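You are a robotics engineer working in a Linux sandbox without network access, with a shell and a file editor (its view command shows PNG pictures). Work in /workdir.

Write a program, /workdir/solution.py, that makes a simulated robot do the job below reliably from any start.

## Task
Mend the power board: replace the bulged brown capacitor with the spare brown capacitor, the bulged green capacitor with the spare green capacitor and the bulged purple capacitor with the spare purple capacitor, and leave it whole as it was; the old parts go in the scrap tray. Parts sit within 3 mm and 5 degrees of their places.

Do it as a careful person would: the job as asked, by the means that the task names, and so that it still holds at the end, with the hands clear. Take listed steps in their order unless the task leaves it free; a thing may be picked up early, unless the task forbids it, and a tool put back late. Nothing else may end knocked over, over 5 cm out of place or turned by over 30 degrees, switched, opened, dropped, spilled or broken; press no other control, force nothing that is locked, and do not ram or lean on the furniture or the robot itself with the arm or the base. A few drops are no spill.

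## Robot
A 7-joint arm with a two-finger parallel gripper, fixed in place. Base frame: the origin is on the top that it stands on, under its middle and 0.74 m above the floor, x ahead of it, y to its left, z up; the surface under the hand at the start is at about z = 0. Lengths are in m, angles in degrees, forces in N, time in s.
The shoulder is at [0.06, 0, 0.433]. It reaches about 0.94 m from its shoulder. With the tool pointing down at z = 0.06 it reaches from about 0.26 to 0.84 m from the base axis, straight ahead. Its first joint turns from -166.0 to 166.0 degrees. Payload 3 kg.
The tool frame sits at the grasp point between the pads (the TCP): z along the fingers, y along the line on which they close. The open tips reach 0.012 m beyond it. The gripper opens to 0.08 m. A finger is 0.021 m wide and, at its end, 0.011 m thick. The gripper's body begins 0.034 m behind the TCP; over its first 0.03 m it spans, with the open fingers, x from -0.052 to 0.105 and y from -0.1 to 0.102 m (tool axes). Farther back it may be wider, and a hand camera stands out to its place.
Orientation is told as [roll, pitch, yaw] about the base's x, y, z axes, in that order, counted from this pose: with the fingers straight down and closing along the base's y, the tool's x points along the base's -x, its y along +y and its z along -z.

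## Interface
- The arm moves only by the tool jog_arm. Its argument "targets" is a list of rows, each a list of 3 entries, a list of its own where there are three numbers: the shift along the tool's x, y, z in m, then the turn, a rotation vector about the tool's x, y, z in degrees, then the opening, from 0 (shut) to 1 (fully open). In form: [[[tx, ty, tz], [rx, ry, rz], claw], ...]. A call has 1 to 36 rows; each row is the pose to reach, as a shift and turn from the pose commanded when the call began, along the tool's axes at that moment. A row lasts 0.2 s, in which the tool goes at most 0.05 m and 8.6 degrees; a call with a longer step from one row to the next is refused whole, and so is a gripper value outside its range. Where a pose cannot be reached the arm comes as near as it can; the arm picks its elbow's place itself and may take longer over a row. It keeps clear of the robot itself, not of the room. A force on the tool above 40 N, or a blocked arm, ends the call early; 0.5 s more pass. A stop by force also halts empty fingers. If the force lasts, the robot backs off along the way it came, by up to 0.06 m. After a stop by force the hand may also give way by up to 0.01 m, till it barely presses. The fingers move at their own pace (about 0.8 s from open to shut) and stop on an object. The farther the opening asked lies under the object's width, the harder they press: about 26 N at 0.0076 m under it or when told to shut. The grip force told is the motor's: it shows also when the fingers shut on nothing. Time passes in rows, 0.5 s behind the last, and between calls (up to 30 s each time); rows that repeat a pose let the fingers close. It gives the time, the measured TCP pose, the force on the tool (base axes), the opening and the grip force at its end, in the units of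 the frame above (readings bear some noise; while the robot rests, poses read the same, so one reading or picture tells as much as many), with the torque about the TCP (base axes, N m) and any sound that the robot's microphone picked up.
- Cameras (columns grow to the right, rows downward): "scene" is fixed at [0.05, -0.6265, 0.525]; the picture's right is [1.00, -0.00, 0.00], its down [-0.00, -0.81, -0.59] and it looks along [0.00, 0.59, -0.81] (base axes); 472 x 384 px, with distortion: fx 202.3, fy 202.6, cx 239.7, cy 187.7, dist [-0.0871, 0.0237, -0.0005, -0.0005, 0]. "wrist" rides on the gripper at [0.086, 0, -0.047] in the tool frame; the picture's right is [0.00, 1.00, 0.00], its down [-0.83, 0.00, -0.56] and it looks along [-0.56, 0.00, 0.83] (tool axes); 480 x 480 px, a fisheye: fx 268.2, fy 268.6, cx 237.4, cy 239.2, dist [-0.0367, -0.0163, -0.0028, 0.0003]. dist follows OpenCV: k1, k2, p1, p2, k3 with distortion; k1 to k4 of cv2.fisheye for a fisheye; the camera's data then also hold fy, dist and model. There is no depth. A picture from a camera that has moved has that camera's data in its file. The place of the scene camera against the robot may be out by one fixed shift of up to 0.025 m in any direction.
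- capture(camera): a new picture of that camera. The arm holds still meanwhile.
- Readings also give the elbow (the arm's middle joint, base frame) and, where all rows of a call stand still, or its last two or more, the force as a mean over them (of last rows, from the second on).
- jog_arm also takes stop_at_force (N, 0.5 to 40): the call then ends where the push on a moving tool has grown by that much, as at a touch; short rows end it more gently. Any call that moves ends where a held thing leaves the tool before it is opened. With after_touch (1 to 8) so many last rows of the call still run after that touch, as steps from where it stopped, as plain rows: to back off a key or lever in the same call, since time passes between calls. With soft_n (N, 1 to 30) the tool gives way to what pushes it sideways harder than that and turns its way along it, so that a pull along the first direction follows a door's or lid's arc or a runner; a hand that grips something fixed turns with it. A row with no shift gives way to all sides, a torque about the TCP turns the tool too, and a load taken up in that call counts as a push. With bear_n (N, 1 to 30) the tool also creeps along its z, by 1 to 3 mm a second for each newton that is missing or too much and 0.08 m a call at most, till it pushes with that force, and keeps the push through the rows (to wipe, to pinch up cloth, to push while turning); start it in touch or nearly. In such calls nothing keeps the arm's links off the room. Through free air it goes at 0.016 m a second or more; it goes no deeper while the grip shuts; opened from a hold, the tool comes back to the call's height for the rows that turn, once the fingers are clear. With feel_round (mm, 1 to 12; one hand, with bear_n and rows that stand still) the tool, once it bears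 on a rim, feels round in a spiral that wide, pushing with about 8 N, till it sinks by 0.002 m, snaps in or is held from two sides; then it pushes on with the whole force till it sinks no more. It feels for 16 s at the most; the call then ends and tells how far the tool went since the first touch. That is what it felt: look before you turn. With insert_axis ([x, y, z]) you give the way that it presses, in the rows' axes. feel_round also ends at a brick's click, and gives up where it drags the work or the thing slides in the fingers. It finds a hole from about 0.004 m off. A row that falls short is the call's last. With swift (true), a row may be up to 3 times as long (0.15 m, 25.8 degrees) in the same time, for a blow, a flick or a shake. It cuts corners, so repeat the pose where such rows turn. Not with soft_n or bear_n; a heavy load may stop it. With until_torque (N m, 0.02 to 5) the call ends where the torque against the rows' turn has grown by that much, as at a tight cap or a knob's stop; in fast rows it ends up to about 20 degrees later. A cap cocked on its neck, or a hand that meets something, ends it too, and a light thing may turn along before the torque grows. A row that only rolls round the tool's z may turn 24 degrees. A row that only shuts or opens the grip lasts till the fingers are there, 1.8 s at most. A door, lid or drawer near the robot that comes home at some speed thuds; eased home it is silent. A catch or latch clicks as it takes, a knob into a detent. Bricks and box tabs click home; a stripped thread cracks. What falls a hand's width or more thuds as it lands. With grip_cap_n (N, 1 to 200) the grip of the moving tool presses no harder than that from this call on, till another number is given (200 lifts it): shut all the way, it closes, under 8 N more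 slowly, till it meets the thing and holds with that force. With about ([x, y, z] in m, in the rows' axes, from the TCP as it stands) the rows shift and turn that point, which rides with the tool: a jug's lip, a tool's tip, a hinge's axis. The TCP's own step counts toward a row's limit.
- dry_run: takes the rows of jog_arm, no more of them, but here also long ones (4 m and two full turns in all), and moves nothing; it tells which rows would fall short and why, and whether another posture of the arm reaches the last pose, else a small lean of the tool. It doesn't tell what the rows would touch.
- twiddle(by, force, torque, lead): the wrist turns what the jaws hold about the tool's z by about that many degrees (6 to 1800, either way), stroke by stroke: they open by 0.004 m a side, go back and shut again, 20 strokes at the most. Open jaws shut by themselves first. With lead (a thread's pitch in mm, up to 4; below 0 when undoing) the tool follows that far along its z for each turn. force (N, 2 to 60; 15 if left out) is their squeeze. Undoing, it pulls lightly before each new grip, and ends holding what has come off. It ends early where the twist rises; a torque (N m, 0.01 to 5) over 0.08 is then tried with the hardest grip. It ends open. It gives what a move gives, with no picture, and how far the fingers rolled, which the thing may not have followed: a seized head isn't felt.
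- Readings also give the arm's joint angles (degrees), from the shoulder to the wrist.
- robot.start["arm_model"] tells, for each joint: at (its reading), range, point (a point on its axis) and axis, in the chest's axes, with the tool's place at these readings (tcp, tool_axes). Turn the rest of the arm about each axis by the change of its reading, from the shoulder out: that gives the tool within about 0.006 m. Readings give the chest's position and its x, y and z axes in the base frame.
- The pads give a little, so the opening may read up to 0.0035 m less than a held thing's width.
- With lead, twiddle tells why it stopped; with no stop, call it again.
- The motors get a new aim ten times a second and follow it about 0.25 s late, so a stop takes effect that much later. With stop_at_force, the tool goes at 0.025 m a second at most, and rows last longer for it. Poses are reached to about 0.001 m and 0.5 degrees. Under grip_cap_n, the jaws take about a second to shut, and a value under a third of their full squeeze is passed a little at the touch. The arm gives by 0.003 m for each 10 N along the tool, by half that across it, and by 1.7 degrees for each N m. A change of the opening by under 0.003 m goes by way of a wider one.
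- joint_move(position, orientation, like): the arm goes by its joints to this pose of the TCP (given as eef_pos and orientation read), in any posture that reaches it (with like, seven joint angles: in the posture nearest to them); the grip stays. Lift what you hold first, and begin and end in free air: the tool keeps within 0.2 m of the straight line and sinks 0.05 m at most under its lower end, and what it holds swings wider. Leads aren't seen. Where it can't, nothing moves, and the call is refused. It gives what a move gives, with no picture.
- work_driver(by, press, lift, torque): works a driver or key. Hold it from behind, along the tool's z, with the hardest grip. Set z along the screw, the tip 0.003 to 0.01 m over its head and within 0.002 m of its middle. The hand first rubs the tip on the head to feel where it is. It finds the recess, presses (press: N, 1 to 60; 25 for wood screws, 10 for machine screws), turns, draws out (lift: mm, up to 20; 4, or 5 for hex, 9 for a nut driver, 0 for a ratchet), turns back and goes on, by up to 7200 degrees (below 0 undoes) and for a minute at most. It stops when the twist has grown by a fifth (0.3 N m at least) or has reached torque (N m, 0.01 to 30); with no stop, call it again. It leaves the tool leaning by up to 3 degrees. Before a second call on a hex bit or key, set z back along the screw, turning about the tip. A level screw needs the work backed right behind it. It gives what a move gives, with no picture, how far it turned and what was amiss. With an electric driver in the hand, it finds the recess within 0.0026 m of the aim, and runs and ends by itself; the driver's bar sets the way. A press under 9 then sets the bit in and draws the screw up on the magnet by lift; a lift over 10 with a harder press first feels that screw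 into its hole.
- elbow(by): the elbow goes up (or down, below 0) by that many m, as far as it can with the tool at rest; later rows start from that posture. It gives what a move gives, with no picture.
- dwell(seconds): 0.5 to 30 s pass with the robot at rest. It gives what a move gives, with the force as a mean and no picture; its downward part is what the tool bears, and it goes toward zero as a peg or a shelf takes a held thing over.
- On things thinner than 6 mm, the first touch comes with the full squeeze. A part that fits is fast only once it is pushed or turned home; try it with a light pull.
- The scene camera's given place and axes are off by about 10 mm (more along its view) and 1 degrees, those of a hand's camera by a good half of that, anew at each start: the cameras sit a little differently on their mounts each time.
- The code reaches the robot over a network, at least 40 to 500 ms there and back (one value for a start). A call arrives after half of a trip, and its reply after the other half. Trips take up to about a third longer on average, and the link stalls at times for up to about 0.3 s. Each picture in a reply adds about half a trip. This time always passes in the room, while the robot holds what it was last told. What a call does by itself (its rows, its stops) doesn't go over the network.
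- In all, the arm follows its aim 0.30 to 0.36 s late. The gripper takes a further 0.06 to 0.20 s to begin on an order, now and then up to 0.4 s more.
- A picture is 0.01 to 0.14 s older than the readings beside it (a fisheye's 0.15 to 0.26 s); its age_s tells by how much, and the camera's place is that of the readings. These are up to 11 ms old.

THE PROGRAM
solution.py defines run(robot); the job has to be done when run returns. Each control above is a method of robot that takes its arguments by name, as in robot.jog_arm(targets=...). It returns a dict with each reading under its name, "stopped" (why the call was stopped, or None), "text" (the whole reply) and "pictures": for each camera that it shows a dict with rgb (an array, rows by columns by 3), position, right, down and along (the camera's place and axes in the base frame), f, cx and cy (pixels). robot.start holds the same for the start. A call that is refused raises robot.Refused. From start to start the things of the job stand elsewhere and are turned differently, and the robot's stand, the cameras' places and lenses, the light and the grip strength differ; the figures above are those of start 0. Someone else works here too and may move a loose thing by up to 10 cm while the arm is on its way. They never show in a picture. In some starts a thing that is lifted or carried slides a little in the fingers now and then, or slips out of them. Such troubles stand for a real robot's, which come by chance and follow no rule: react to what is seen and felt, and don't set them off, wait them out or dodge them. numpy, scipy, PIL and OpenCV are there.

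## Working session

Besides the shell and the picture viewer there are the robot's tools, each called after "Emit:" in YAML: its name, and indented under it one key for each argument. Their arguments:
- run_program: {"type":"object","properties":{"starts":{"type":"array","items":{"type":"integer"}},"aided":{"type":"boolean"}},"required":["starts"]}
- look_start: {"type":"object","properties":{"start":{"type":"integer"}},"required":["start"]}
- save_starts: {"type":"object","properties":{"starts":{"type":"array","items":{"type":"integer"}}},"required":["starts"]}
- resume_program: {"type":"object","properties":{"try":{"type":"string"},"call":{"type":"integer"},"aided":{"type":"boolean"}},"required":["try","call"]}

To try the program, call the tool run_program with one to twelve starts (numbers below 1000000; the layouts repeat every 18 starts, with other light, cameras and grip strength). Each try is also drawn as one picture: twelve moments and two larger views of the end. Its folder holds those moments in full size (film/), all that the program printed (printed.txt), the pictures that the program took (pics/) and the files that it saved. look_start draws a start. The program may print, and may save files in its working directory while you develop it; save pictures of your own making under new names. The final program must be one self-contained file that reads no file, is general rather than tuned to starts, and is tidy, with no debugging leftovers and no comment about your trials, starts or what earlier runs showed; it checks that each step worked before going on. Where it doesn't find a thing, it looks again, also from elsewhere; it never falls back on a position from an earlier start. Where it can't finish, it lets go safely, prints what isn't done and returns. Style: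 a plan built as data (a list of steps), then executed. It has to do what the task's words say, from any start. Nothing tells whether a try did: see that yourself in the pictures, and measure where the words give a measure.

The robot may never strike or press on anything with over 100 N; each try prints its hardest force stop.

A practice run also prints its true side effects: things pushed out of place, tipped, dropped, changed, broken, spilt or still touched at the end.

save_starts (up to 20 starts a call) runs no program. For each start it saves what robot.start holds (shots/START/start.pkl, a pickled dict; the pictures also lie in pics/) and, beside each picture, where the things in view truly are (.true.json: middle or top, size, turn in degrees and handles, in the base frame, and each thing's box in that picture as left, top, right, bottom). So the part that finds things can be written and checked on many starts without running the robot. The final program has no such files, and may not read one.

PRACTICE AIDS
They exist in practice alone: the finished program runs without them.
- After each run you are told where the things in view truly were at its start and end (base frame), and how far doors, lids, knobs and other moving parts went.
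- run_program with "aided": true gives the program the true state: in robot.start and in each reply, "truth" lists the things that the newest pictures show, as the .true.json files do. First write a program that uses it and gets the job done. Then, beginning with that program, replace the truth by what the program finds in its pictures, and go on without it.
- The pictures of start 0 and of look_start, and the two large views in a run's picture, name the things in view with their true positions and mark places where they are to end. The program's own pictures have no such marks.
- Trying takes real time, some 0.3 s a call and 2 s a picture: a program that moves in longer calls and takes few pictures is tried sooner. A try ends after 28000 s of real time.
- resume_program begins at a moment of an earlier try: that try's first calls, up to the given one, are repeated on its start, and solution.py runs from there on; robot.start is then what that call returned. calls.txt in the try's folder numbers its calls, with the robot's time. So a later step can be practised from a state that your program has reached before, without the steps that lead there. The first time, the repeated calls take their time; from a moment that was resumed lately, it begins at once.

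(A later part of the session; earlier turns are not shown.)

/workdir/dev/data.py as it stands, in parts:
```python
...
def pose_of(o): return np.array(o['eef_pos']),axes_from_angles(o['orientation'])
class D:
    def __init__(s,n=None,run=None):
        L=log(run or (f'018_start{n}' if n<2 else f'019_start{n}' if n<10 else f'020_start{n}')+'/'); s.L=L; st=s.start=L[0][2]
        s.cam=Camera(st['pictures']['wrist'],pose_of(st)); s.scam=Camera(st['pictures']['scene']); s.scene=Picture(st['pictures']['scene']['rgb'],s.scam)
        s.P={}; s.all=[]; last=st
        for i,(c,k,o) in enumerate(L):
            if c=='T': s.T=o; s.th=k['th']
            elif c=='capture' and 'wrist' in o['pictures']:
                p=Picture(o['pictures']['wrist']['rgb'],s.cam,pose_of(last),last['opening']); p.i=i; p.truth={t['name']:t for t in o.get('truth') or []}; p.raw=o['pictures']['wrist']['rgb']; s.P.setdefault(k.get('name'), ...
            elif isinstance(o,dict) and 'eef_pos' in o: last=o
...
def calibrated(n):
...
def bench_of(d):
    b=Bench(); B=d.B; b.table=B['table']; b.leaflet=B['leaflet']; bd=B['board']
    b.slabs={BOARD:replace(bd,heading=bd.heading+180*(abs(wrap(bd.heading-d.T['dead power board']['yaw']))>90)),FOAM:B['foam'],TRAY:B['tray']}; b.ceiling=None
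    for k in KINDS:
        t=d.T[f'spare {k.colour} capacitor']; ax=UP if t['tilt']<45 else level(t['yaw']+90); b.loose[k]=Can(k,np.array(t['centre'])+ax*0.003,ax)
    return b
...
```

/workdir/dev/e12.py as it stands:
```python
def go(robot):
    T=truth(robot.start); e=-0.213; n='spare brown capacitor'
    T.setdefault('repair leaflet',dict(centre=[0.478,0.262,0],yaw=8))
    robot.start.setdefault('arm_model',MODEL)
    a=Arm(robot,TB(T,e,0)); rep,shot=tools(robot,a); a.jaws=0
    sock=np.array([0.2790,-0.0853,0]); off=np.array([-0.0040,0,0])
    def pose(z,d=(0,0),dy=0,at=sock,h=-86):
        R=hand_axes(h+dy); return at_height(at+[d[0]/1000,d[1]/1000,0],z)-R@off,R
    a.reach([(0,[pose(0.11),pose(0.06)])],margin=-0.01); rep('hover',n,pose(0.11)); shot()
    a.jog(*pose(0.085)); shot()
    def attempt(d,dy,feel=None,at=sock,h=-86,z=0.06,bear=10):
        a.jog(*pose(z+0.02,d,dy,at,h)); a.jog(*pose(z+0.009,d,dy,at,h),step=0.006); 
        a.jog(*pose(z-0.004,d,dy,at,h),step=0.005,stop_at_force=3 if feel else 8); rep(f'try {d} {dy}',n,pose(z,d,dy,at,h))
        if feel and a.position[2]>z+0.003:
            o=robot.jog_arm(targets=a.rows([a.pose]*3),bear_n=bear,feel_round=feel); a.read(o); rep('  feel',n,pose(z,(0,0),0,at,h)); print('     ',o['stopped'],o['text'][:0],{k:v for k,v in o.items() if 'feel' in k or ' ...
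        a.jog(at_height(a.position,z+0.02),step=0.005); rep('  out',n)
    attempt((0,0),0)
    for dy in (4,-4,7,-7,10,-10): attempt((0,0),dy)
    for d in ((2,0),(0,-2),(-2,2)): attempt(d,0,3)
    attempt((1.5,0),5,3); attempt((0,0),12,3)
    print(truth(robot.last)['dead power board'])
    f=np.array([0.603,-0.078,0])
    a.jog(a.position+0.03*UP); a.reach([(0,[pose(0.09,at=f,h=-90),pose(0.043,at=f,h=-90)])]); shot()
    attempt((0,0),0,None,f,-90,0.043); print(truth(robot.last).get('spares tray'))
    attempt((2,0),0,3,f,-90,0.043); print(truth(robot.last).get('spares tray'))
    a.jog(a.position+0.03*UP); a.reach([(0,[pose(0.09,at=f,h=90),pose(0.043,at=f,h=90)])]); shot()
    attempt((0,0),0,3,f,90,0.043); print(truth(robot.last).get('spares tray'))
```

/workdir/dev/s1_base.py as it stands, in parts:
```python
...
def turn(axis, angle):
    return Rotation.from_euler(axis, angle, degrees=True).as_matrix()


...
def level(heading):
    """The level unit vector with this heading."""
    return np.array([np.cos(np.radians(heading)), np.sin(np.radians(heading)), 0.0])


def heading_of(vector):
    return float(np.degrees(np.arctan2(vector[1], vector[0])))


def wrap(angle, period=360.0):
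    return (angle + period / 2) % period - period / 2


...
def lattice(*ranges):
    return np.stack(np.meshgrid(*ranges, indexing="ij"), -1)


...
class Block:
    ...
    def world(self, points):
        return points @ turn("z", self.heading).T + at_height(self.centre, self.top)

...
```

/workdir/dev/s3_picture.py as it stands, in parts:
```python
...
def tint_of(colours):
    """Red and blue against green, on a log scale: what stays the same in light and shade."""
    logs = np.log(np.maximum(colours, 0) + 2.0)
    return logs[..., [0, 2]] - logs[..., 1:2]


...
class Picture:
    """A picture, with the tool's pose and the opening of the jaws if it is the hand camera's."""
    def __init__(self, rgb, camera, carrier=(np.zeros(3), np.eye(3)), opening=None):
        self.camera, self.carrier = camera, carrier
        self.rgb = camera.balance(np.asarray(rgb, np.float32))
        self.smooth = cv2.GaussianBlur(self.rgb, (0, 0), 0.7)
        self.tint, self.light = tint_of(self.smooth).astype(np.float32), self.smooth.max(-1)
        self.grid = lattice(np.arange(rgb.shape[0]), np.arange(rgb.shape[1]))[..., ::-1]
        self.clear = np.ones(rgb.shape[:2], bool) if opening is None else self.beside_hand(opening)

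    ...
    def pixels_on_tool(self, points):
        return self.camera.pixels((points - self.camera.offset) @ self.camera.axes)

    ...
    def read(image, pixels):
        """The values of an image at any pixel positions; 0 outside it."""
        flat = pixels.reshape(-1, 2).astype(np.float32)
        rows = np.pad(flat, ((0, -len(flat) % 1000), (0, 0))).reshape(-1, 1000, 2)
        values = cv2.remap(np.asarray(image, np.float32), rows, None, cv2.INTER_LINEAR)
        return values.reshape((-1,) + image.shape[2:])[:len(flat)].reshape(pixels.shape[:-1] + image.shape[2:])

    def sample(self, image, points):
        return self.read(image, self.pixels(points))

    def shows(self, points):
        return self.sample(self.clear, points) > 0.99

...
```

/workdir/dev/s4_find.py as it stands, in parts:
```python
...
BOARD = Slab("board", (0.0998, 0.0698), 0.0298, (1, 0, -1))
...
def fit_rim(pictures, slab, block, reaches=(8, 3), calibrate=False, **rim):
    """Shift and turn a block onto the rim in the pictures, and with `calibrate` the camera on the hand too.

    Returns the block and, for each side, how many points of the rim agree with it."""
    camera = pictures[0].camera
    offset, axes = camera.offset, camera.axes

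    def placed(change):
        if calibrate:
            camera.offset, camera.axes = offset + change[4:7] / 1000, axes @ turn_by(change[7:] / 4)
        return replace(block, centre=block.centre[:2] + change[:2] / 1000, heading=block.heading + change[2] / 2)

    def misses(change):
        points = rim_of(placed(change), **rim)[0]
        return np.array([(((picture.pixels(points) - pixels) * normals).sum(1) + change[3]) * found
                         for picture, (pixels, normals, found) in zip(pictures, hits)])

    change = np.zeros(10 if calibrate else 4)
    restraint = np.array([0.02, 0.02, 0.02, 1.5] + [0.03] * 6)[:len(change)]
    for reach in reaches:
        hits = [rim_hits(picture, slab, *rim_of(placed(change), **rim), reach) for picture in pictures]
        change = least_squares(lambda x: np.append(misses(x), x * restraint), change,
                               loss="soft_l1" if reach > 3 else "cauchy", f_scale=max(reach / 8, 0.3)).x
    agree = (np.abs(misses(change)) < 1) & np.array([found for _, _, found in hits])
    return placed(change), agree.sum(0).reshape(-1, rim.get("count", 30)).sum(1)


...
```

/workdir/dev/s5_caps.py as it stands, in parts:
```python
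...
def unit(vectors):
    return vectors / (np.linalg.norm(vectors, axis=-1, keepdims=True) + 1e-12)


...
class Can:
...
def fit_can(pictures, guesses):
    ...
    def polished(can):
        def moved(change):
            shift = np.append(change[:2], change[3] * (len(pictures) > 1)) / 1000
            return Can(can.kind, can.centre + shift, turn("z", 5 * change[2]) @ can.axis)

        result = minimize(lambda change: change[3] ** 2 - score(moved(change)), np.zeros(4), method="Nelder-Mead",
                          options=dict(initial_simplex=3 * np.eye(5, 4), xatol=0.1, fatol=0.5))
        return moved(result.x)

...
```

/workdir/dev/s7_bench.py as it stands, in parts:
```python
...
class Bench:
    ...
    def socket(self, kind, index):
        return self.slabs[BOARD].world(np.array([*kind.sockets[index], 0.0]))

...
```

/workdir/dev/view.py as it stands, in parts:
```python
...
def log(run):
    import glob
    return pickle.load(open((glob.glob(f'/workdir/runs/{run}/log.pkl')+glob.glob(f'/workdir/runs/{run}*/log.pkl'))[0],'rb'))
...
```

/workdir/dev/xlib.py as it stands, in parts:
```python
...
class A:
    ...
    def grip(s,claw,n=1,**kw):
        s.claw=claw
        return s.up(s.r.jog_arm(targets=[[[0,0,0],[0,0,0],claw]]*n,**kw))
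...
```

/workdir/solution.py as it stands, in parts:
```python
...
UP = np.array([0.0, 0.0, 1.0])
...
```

```bash
cd /workdir/dev; cat > s6_hand.py <<'E'
# --------------------------------------------------------------------------- tops, stripes and holes

def circle(bearings):
    return np.stack([np.cos(np.radians(bearings)), np.sin(np.radians(bearings)), 0.0 * bearings], -1)


@dataclass
class Grip:
    """How a capacitor stands in the fingers, in the tool frame: the middle of its top, its lean about the line
    on which they close, and the bearing of its stripe."""
    kind: Kind
    top: np.ndarray
    lean: float = 0.0
    roll: float = 0.0

    @property
    def axes(self):
        """Its own axes: x towards the stripe, z from the legs to the top."""
        return turn("y", self.lean) @ turn("z", self.roll) @ np.diag([1.0, -1.0, -1.0])

    def points(self, local):
        return self.top + local @ self.axes.T

    def tool_pose(self, foot, stripe):
        """The tool's pose that stands the body on `foot` with the stripe towards that heading."""
        axes = turn("z", stripe) @ self.axes.T
        return foot + self.kind.length * UP - axes @ self.top, axes


def step_across(picture, image, pixels):
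    """How an image's values fall from a pixel inside a curve, which runs round its middle, to one outside."""
    normals = unit(np.gradient(pixels, axis=0)[:, ::-1] * [1, -1])
    normals *= np.sign((normals * (pixels - pixels.mean(0))).sum())
    return picture.read(image, pixels - normals) - picture.read(image, pixels + normals)


def lid_contrast(picture, pixels):
    """How clearly a metal top ends at this closed curve, from 0 to about 1."""
    whiteness = picture.whiteness
    inside = picture.read(whiteness, (pixels + pixels.mean(0)) / 2).mean()
    return np.sqrt(np.maximum(step_across(picture, whiteness, pixels), 0) / (inside + 25)).mean()


def foot_contrast(picture, pixels):
    """How clearly the colour changes across this arc, from 0 to about 1."""
    change = np.linalg.norm(step_across(picture, np.sqrt(picture.smooth + 5), pixels), axis=1)
    return np.sqrt(change / 5).mean()


def best_of(score, grid, step):
    """The values that score best: the best of a grid, then polished."""
    start = np.array(max(grid, key=score), float)
    simplex = start + step * np.eye(len(start) + 1, len(start))
    return minimize(lambda values: -score(values), start, method="Nelder-Mead",
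                    options=dict(initial_simplex=simplex, xatol=0.02, fatol=1e-4)).x


def locate_grip(pictures, expected):
    """The place and lean of a held capacitor from the rims of its top and foot, and how clear its top is."""
    kind = expected.kind
    lid = circle(np.arange(0, 360, 10)) * kind.radius * LID
    foot = circle(np.arange(-55, 56, 5) + expected.roll) * kind.radius - kind.length * UP

    def moved(values):
        return replace(expected, top=expected.top + np.array(values[:3]) / 1000, lean=expected.lean + values[3])

    def contrast(measure, rim, values):
        points = moved(values).points(rim)
        return np.mean([measure(picture, picture.pixels_on_tool(points)) for picture in pictures])

    def doubt(values):
        return 0.012 * np.sqrt(1 + (np.array(values) / [1.0, 1.0, 1.0, 2.0]) ** 2).sum()

    def top_score(values):
        return contrast(lid_contrast, lid, values) - doubt(values)

    def whole_score(values):
        return top_score(values) + 0.5 * contrast(foot_contrast, foot, values)

    shifts = lattice(np.arange(-9, 10, 3), [0], np.arange(-8, 12, 0.7), [0]).reshape(-1, 4)
    first = best_of(top_score, shifts, 0.7)
    values = best_of(whole_score, [[*first[:3], lean] for lean in np.arange(-25, 25.1, 1)], 0.7)
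    return moved(values), contrast(lid_contrast, lid, values)


def cross_match(picture, grip, shift):
    """How well the dark lines on a held top agree with a cross at 45 degrees to the stripe (-1 to 1)."""
    radius = grip.kind.radius * LID
    middle, *arms = picture.pixels_on_tool(grip.points(np.vstack([np.zeros(3), circle(np.array([45, 135])) * radius])))
    arms = np.array(arms) - middle
    corner = np.round(middle).astype(int) - 25
    pixels = picture.grid[corner[1]:corner[1] + 51, corner[0]:corner[0] + 51].reshape(-1, 2)
    weights = np.clip((0.8 - np.linalg.norm((pixels - middle) @ np.linalg.inv(arms), axis=1)) / 0.15, 0, 1)
    pixels, weights = pixels[weights > 0], weights[weights > 0]
    gaps = (pixels - middle - shift) @ unit(arms[:, ::-1] * [1, -1]).T
    lines = np.exp(-gaps ** 2 / 1.6).max(1)
    x, y = ((pixels - middle) / 20).T
    shading = np.column_stack([x * 0 + 1, x, y, x * x, x * y, y * y]) * weights[:, None]
    both = np.column_stack([lines, -picture.rgb[pixels[:, 1], pixels[:, 0]].sum(1)]) * weights[:, None]
    both -= shading @ np.linalg.lstsq(shading, both, rcond=None)[0]
    return float(unit(both[:, 0]) @ unit(both[:, 1]))


def stripe_evidence(picture, grip):
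    """How much whiter the sleeve's upper rim is at the stripe's bearing than elsewhere."""
    rim = circle(np.arange(-20, 21, 5) + np.arange(0, 360, 90)[:, None]) * grip.kind.radius * (1 + LID) / 2
    whiteness = picture.read(picture.whiteness, picture.pixels_on_tool(grip.points(rim))).mean(1)
    return (whiteness[0] - whiteness[2]) / (whiteness.mean() + 10)


def find_roll(pictures, grip, near=False):
    """The grip with its stripe's bearing: finely from the cross, the quarter from the rim or as it was."""
    def score(values):
        turned = replace(grip, roll=values[0])
        return np.mean([cross_match(picture, turned, np.array(values[1:]) / 5) for picture in pictures])

    values = best_of(score, lattice(np.arange(0, 90, 6), [0], [-5, 0, 5]).reshape(-1, 3), 2.0)
    quarters = [replace(grip, roll=grip.roll + wrap(values[0] - grip.roll, 90) + 90 * k) for k in range(1 if near else 4)]
    return max(quarters, key=lambda way: sum(stripe_evidence(picture, way) for picture in pictures)), score(values)


def lid_at(picture, kind, top):
    """For a capacitor that should stand with its top here: how far off the top shows and how clearly."""
    rim = circle(np.arange(0, 360, 10)) * kind.radius * LID

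    def score(shift):
        return lid_contrast(picture, picture.pixels(top + np.append(shift, 0) / 1000 + rim))

    shift = best_of(score, lattice(*[np.arange(-6, 6.1, 1)] * 2).reshape(-1, 2), 0.5)
    return np.linalg.norm(shift) / 1000, score(shift)


def top_tint(pictures, kind, top):
    """The tint of a capacitor's top: grey on a sound one, rust red on a bulged one."""
    disc = top + circle(np.arange(0, 360, 30)) * np.array([0.15, 0.3, 0.45])[:, None, None] * kind.radius
    tints = [picture.sample(picture.tint, disc).mean((0, 1)) for picture in pictures if picture.shows(disc).all()]
    return np.median(tints, axis=0) if tints else np.full(2, np.nan)


def find_holes(picture, middle, heading, pitch):
    """The middle of a pair of holes near where it should be, and how dark they are (0 to about 1)."""
    red = np.log(picture.smooth[..., 0] + 10)
    darkness = cv2.GaussianBlur(cv2.morphologyEx(red, cv2.MORPH_BLACKHAT, np.ones((13, 13))), (0, 0), 1.2)
    places = middle + lattice(*[np.arange(-25, 26) * 1e-4] * 2, [0.0]).reshape(-1, 3)
    holes = places + level(heading) * pitch / 2 * np.array([-1, 1])[:, None, None]
    scores = np.sqrt(picture.sample(darkness, holes).prod(0)) * picture.shows(holes).all(0)
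    return places[scores.argmax()], scores.max()


E
python - <<'E'
s=open('s3_picture.py').read()
s=s.replace('''        self.tint, self.light = tint_of(self.smooth).astype(np.float32), self.smooth.max(-1)
''','''        self.tint = tint_of(self.smooth).astype(np.float32)
        self.light, self.whiteness = self.smooth.max(-1), self.smooth.min(-1)
''')
open('s3_picture.py','w').write(s)
s=open('s4_find.py').read()
s=s.replace("Returns the block and, for each side, how many points of the rim agree with it.","Returns the block and, for each picture and side, how many points of the rim agree with it.")
s=s.replace('''agree.sum(0).reshape(-1, rim.get("count", 30)).sum(1)''','''agree.reshape(len(pictures), -1, rim.get("count", 30)).sum(2)''')
open('s4_find.py','w').write(s)
E
cat > t.py <<'E'
from data import *
import time
c4=calibrated(4); b=bench_of(c4); k=BROWN
for run in ('016_start4','017_start4'):
    L=log(run); last=L[0][2]
    for i,(c,kw,o) in enumerate(L):
        if isinstance(o,dict) and 'eef_pos' in o: last=o
        if c=='capture' and 'wrist' in o['pictures']:
            p=Picture(o['pictures']['wrist']['rgb'],c4.cam,pose_of(last),last['opening'])
            if (run[2]=='6' and i>=45) or run[2]=='7':
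                t0=time.time(); g,q=locate_grip([p],Grip(k,np.array([-0.004,0,-0.002]))); g,q2=find_roll([p],g)
                t={x['name']:x for x in o['truth']}['spare brown capacitor']; P,R=pose_of(last)
                A=R@g.axes; cen=P+R@g.points(np.array([0,0,-0.019]))
                print(run,i,g.top*1000,round(g.lean,1),round(g.roll,1),round(q,2),round(q2,2),[round(stripe_evidence(p,replace(g,roll=g.roll+90*j)),2) for j in range(4)],'cen err',((cen-t['centre'])*1000).round(1),'yaw',round(heading_of(-A[:,0]),1),t['yaw'],t['tilt'],round(time.time()-t0,1))
            if i in (6,10,4): 
                bb,ag=fit_rim([p],BOARD,b.slabs[BOARD]); s=bb.world(np.array([*k.sockets[0],0])); h,q=find_holes(p,s,bb.heading,k.pitch); print('  holes',ag,(bb.centre-b.slabs[BOARD].centre)*1000,round(bb.heading-b.slabs[BOARD].heading,2),(h-s)*1000,q,lid_at(p,k,bb.world(np.array([*k.sockets[1],k.length]))))
for n in range(0,18,2):
    d=calibrated(n); b=bench_of(d); bd=b.slabs[BOARD]
    print(n,*[top_tint(d.P['board'],k,b.socket(k,i)+UP*(k.length+0.002)).round(2) for k in KINDS for i in (0,1)],'|',*[top_tint(d.P['board'],k,bd.world(np.array([-s[0],-s[1],k.length+0.002]))).round(1) for k in KINDS for s in k.sockets],[np.round([lid_at(d.P['board'][0],k,b.socket(k,1)+UP*k.length)[0]*1000,lid_at(d.P['board'][0],k,b.socket(k,1)+UP*k.length)[1]],2).tolist() for k in KINDS])
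E
python t.py
```

```text
  holes [[17 30 14 23]] [0.148 0.118] 0.1 [-2.5  1.5  0. ] 0.29841653 (np.float64(0.0013245655987416196), np.float32(0.3926933))
  holes [[18 30 14 14]] [ 0.133 -0.048] 0.09 [ 0.  -0.2  0. ] 0.7665016 (np.float64(0.0013045040873015177), np.float32(0.40320724))
016_start4 45 [-5.062  0.425 -1.972] -0.3 85.7 0.55 0.89 [np.float32(0.47), np.float32(-0.1), np.float32(-0.47), np.float32(0.1)] cen err [ 0.3  0.9 -1.8] yaw -180.0 180.0 90 0.6
016_start4 47 [-5.49   0.503 -1.668] 0.2 85.7 0.52 0.91 [np.float32(0.33), np.float32(0.15), np.float32(-0.33), np.float32(-0.15)] cen err [ 0.3  1.3 -1.6] yaw -180.0 180.0 90 0.6
016_start4 52 [-6.576  0.441 -1.123] 0.5 85.7 0.54 0.92 [np.float32(0.36), np.float32(0.28), np.float32(-0.36), np.float32(-0.28)] cen err [ 0.8 -2.7 -0.9] yaw -175.9 -176.0 0 0.6
017_start4 4 [-7.546  0.526 -1.788] 1.4 173.0 0.5 0.89 [np.float32(0.55), np.float32(-0.35), np.float32(-0.55), np.float32(0.35)] cen err [-0.8  2.8 -1.6] yaw -79.2 11.0 0 0.7
  holes [[16 29  1 29]] [-0.094 -0.466] 0.04 [0.2 0.2 0. ] 0.720399 (np.float64(0.006618980745495489), np.float32(0.25334537))
017_start4 6 [-9.051  0.253 -0.899] 1.6 173.0 0.48 0.9 [np.float32(0.79), np.float32(-0.59), np.float32(-0.79), np.float32(0.59)] cen err [-0.6  3.4 -2. ] yaw -78.8 12.0 0 0.7
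  holes [[16 26  1 29]] [-0.259 -0.414] 0.02 [0.  0.6 0. ] 0.73043585 (np.float64(0.006527078634570472), np.float32(0.33463356))
017_start4 64 [-7.745  0.284 -3.818] 2.8 83.8 0.55 0.92 [np.float32(0.67), np.float32(0.3), np.float32(-0.67), np.float32(-0.3)] cen err [-0.7  2.9 -1.6] yaw 6.1 6.0 1 0.6
017_start4 78 [-6.793  0.361 -1.656] 1.3 172.1 0.54 0.91 [np.float32(0.37), np.float32(-0.32), np.float32(-0.37), np.float32(0.32)] cen err [ 0.4 -2.3 -1.5] yaw 98.2 -171.0 1 0.6
0 [ 0.31 -0.32] [-0.05 -0.02] [ 0.29 -0.31] [-0.08  0.02] [ 0.28 -0.26] [-0.06  0.01] | [ 0.3 -0.6] [ 0.3 -0.9] [ 0.4 -1.2] [ 0.3 -1.1] [ 0.4 -1.1] [ 0.3 -1.1] [[1.15, 0.61], [0.54, 0.63], [1.67, 0.57]]
2 [ 0.32 -0.31] [-0.06  0.01] [ 0.31 -0.3 ] [-0.07  0.01] [ 0.3  -0.26] [-0.04  0.03] | [ 0.4 -0.9] [ 0.3 -1. ] [ 0.4 -1.1] [ 0.2 -0.7] [ 0.4 -1. ] [ 0.3 -0.8] [[1.19, 0.61], [0.85, 0.6], [1.79, 0.56]]
4 [ 0.29 -0.27] [-0.06 -0.01] [ 0.28 -0.27] [-0.08  0.  ] [ 0.26 -0.21] [-0.06  0.02] | [ 0.3 -0.6] [ 0.3 -0.7] [ 0.3 -1. ] [ 0.4 -1.1] [ 0.4 -1.2] [ 0.3 -0.9] [[1.4, 0.58], [0.52, 0.56], [2.39, 0.49]]
6 [ 0.29 -0.28] [-0.05 -0.01] [ 0.28 -0.27] [-0.07 -0.  ] [ 0.24 -0.2 ] [-0.05  0.01] | [ 0.3 -0.7] [ 0.3 -0.7] [ 0.3 -1. ] [ 0.3 -1.1] [ 0.4 -1.1] [ 0.3 -0.9] [[0.82, 0.59], [0.34, 0.58], [1.42, 0.53]]
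8 [ 0.3  -0.29] [-0.06 -0.01] [ 0.3 -0.3] [-0.08  0.01] [ 0.28 -0.23] [-0.06  0.03] | [ 0.3 -0.5] [ 0.3 -0.7] [ 0.3 -0.9] [ 0.3 -1.1] [ 0.4 -1.2] [ 0.3 -1. ] [[1.44, 0.61], [0.87, 0.57], [1.71, 0.55]]
10 [ 0.28 -0.27] [-0.06 -0.01] [ 0.28 -0.27] [-0.07 -0.01] [ 0.25 -0.21] [-0.05  0.  ] | [ 0.3 -0.9] [ 0.3 -0.8] [ 0.3 -0.7] [ 0.3 -0.9] [ 0.4 -1.1] [ 0.3 -1.1] [[1.25, 0.57], [0.76, 0.54], [1.76, 0.5]]
12 [ 0.3  -0.28] [-0.07  0.02] [ 0.29 -0.29] [-0.07 -0.  ] [ 0.26 -0.21] [-0.06  0.01] | [ 0.3 -0.9] [ 0.3 -1. ] [ 0.3 -0.9] [ 0.3 -1.1] [ 0.4 -1. ] [ 0.3 -0.7] [[1.11, 0.62], [0.77, 0.6], [1.85, 0.57]]
14 [ 0.32 -0.34] [-0.07 -0.  ] [ 0.31 -0.33] [-0.08  0.02] [ 0.31 -0.28] [-0.05  0.02] | [ 0.3 -0.9] [ 0.3 -1. ] [ 0.3 -1. ] [ 0.3 -1.1] [ 0.4 -1. ] [ 0.3 -0.9] [[1.16, 0.63], [0.55, 0.62], [2.0, 0.58]]
16 [ 0.3 -0.3] [-0.06 -0.01] [ 0.29 -0.29] [-0.07  0.  ] [ 0.25 -0.22] [-0.06  0.02] | [ 0.3 -1.1] [ 0.3 -0.9] [ 0.4 -0.9] [ 0.3 -1.1] [ 0.4 -1.1] [ 0.3 -1.2] [[1.68, 0.59], [0.96, 0.53], [2.0, 0.51]]
```

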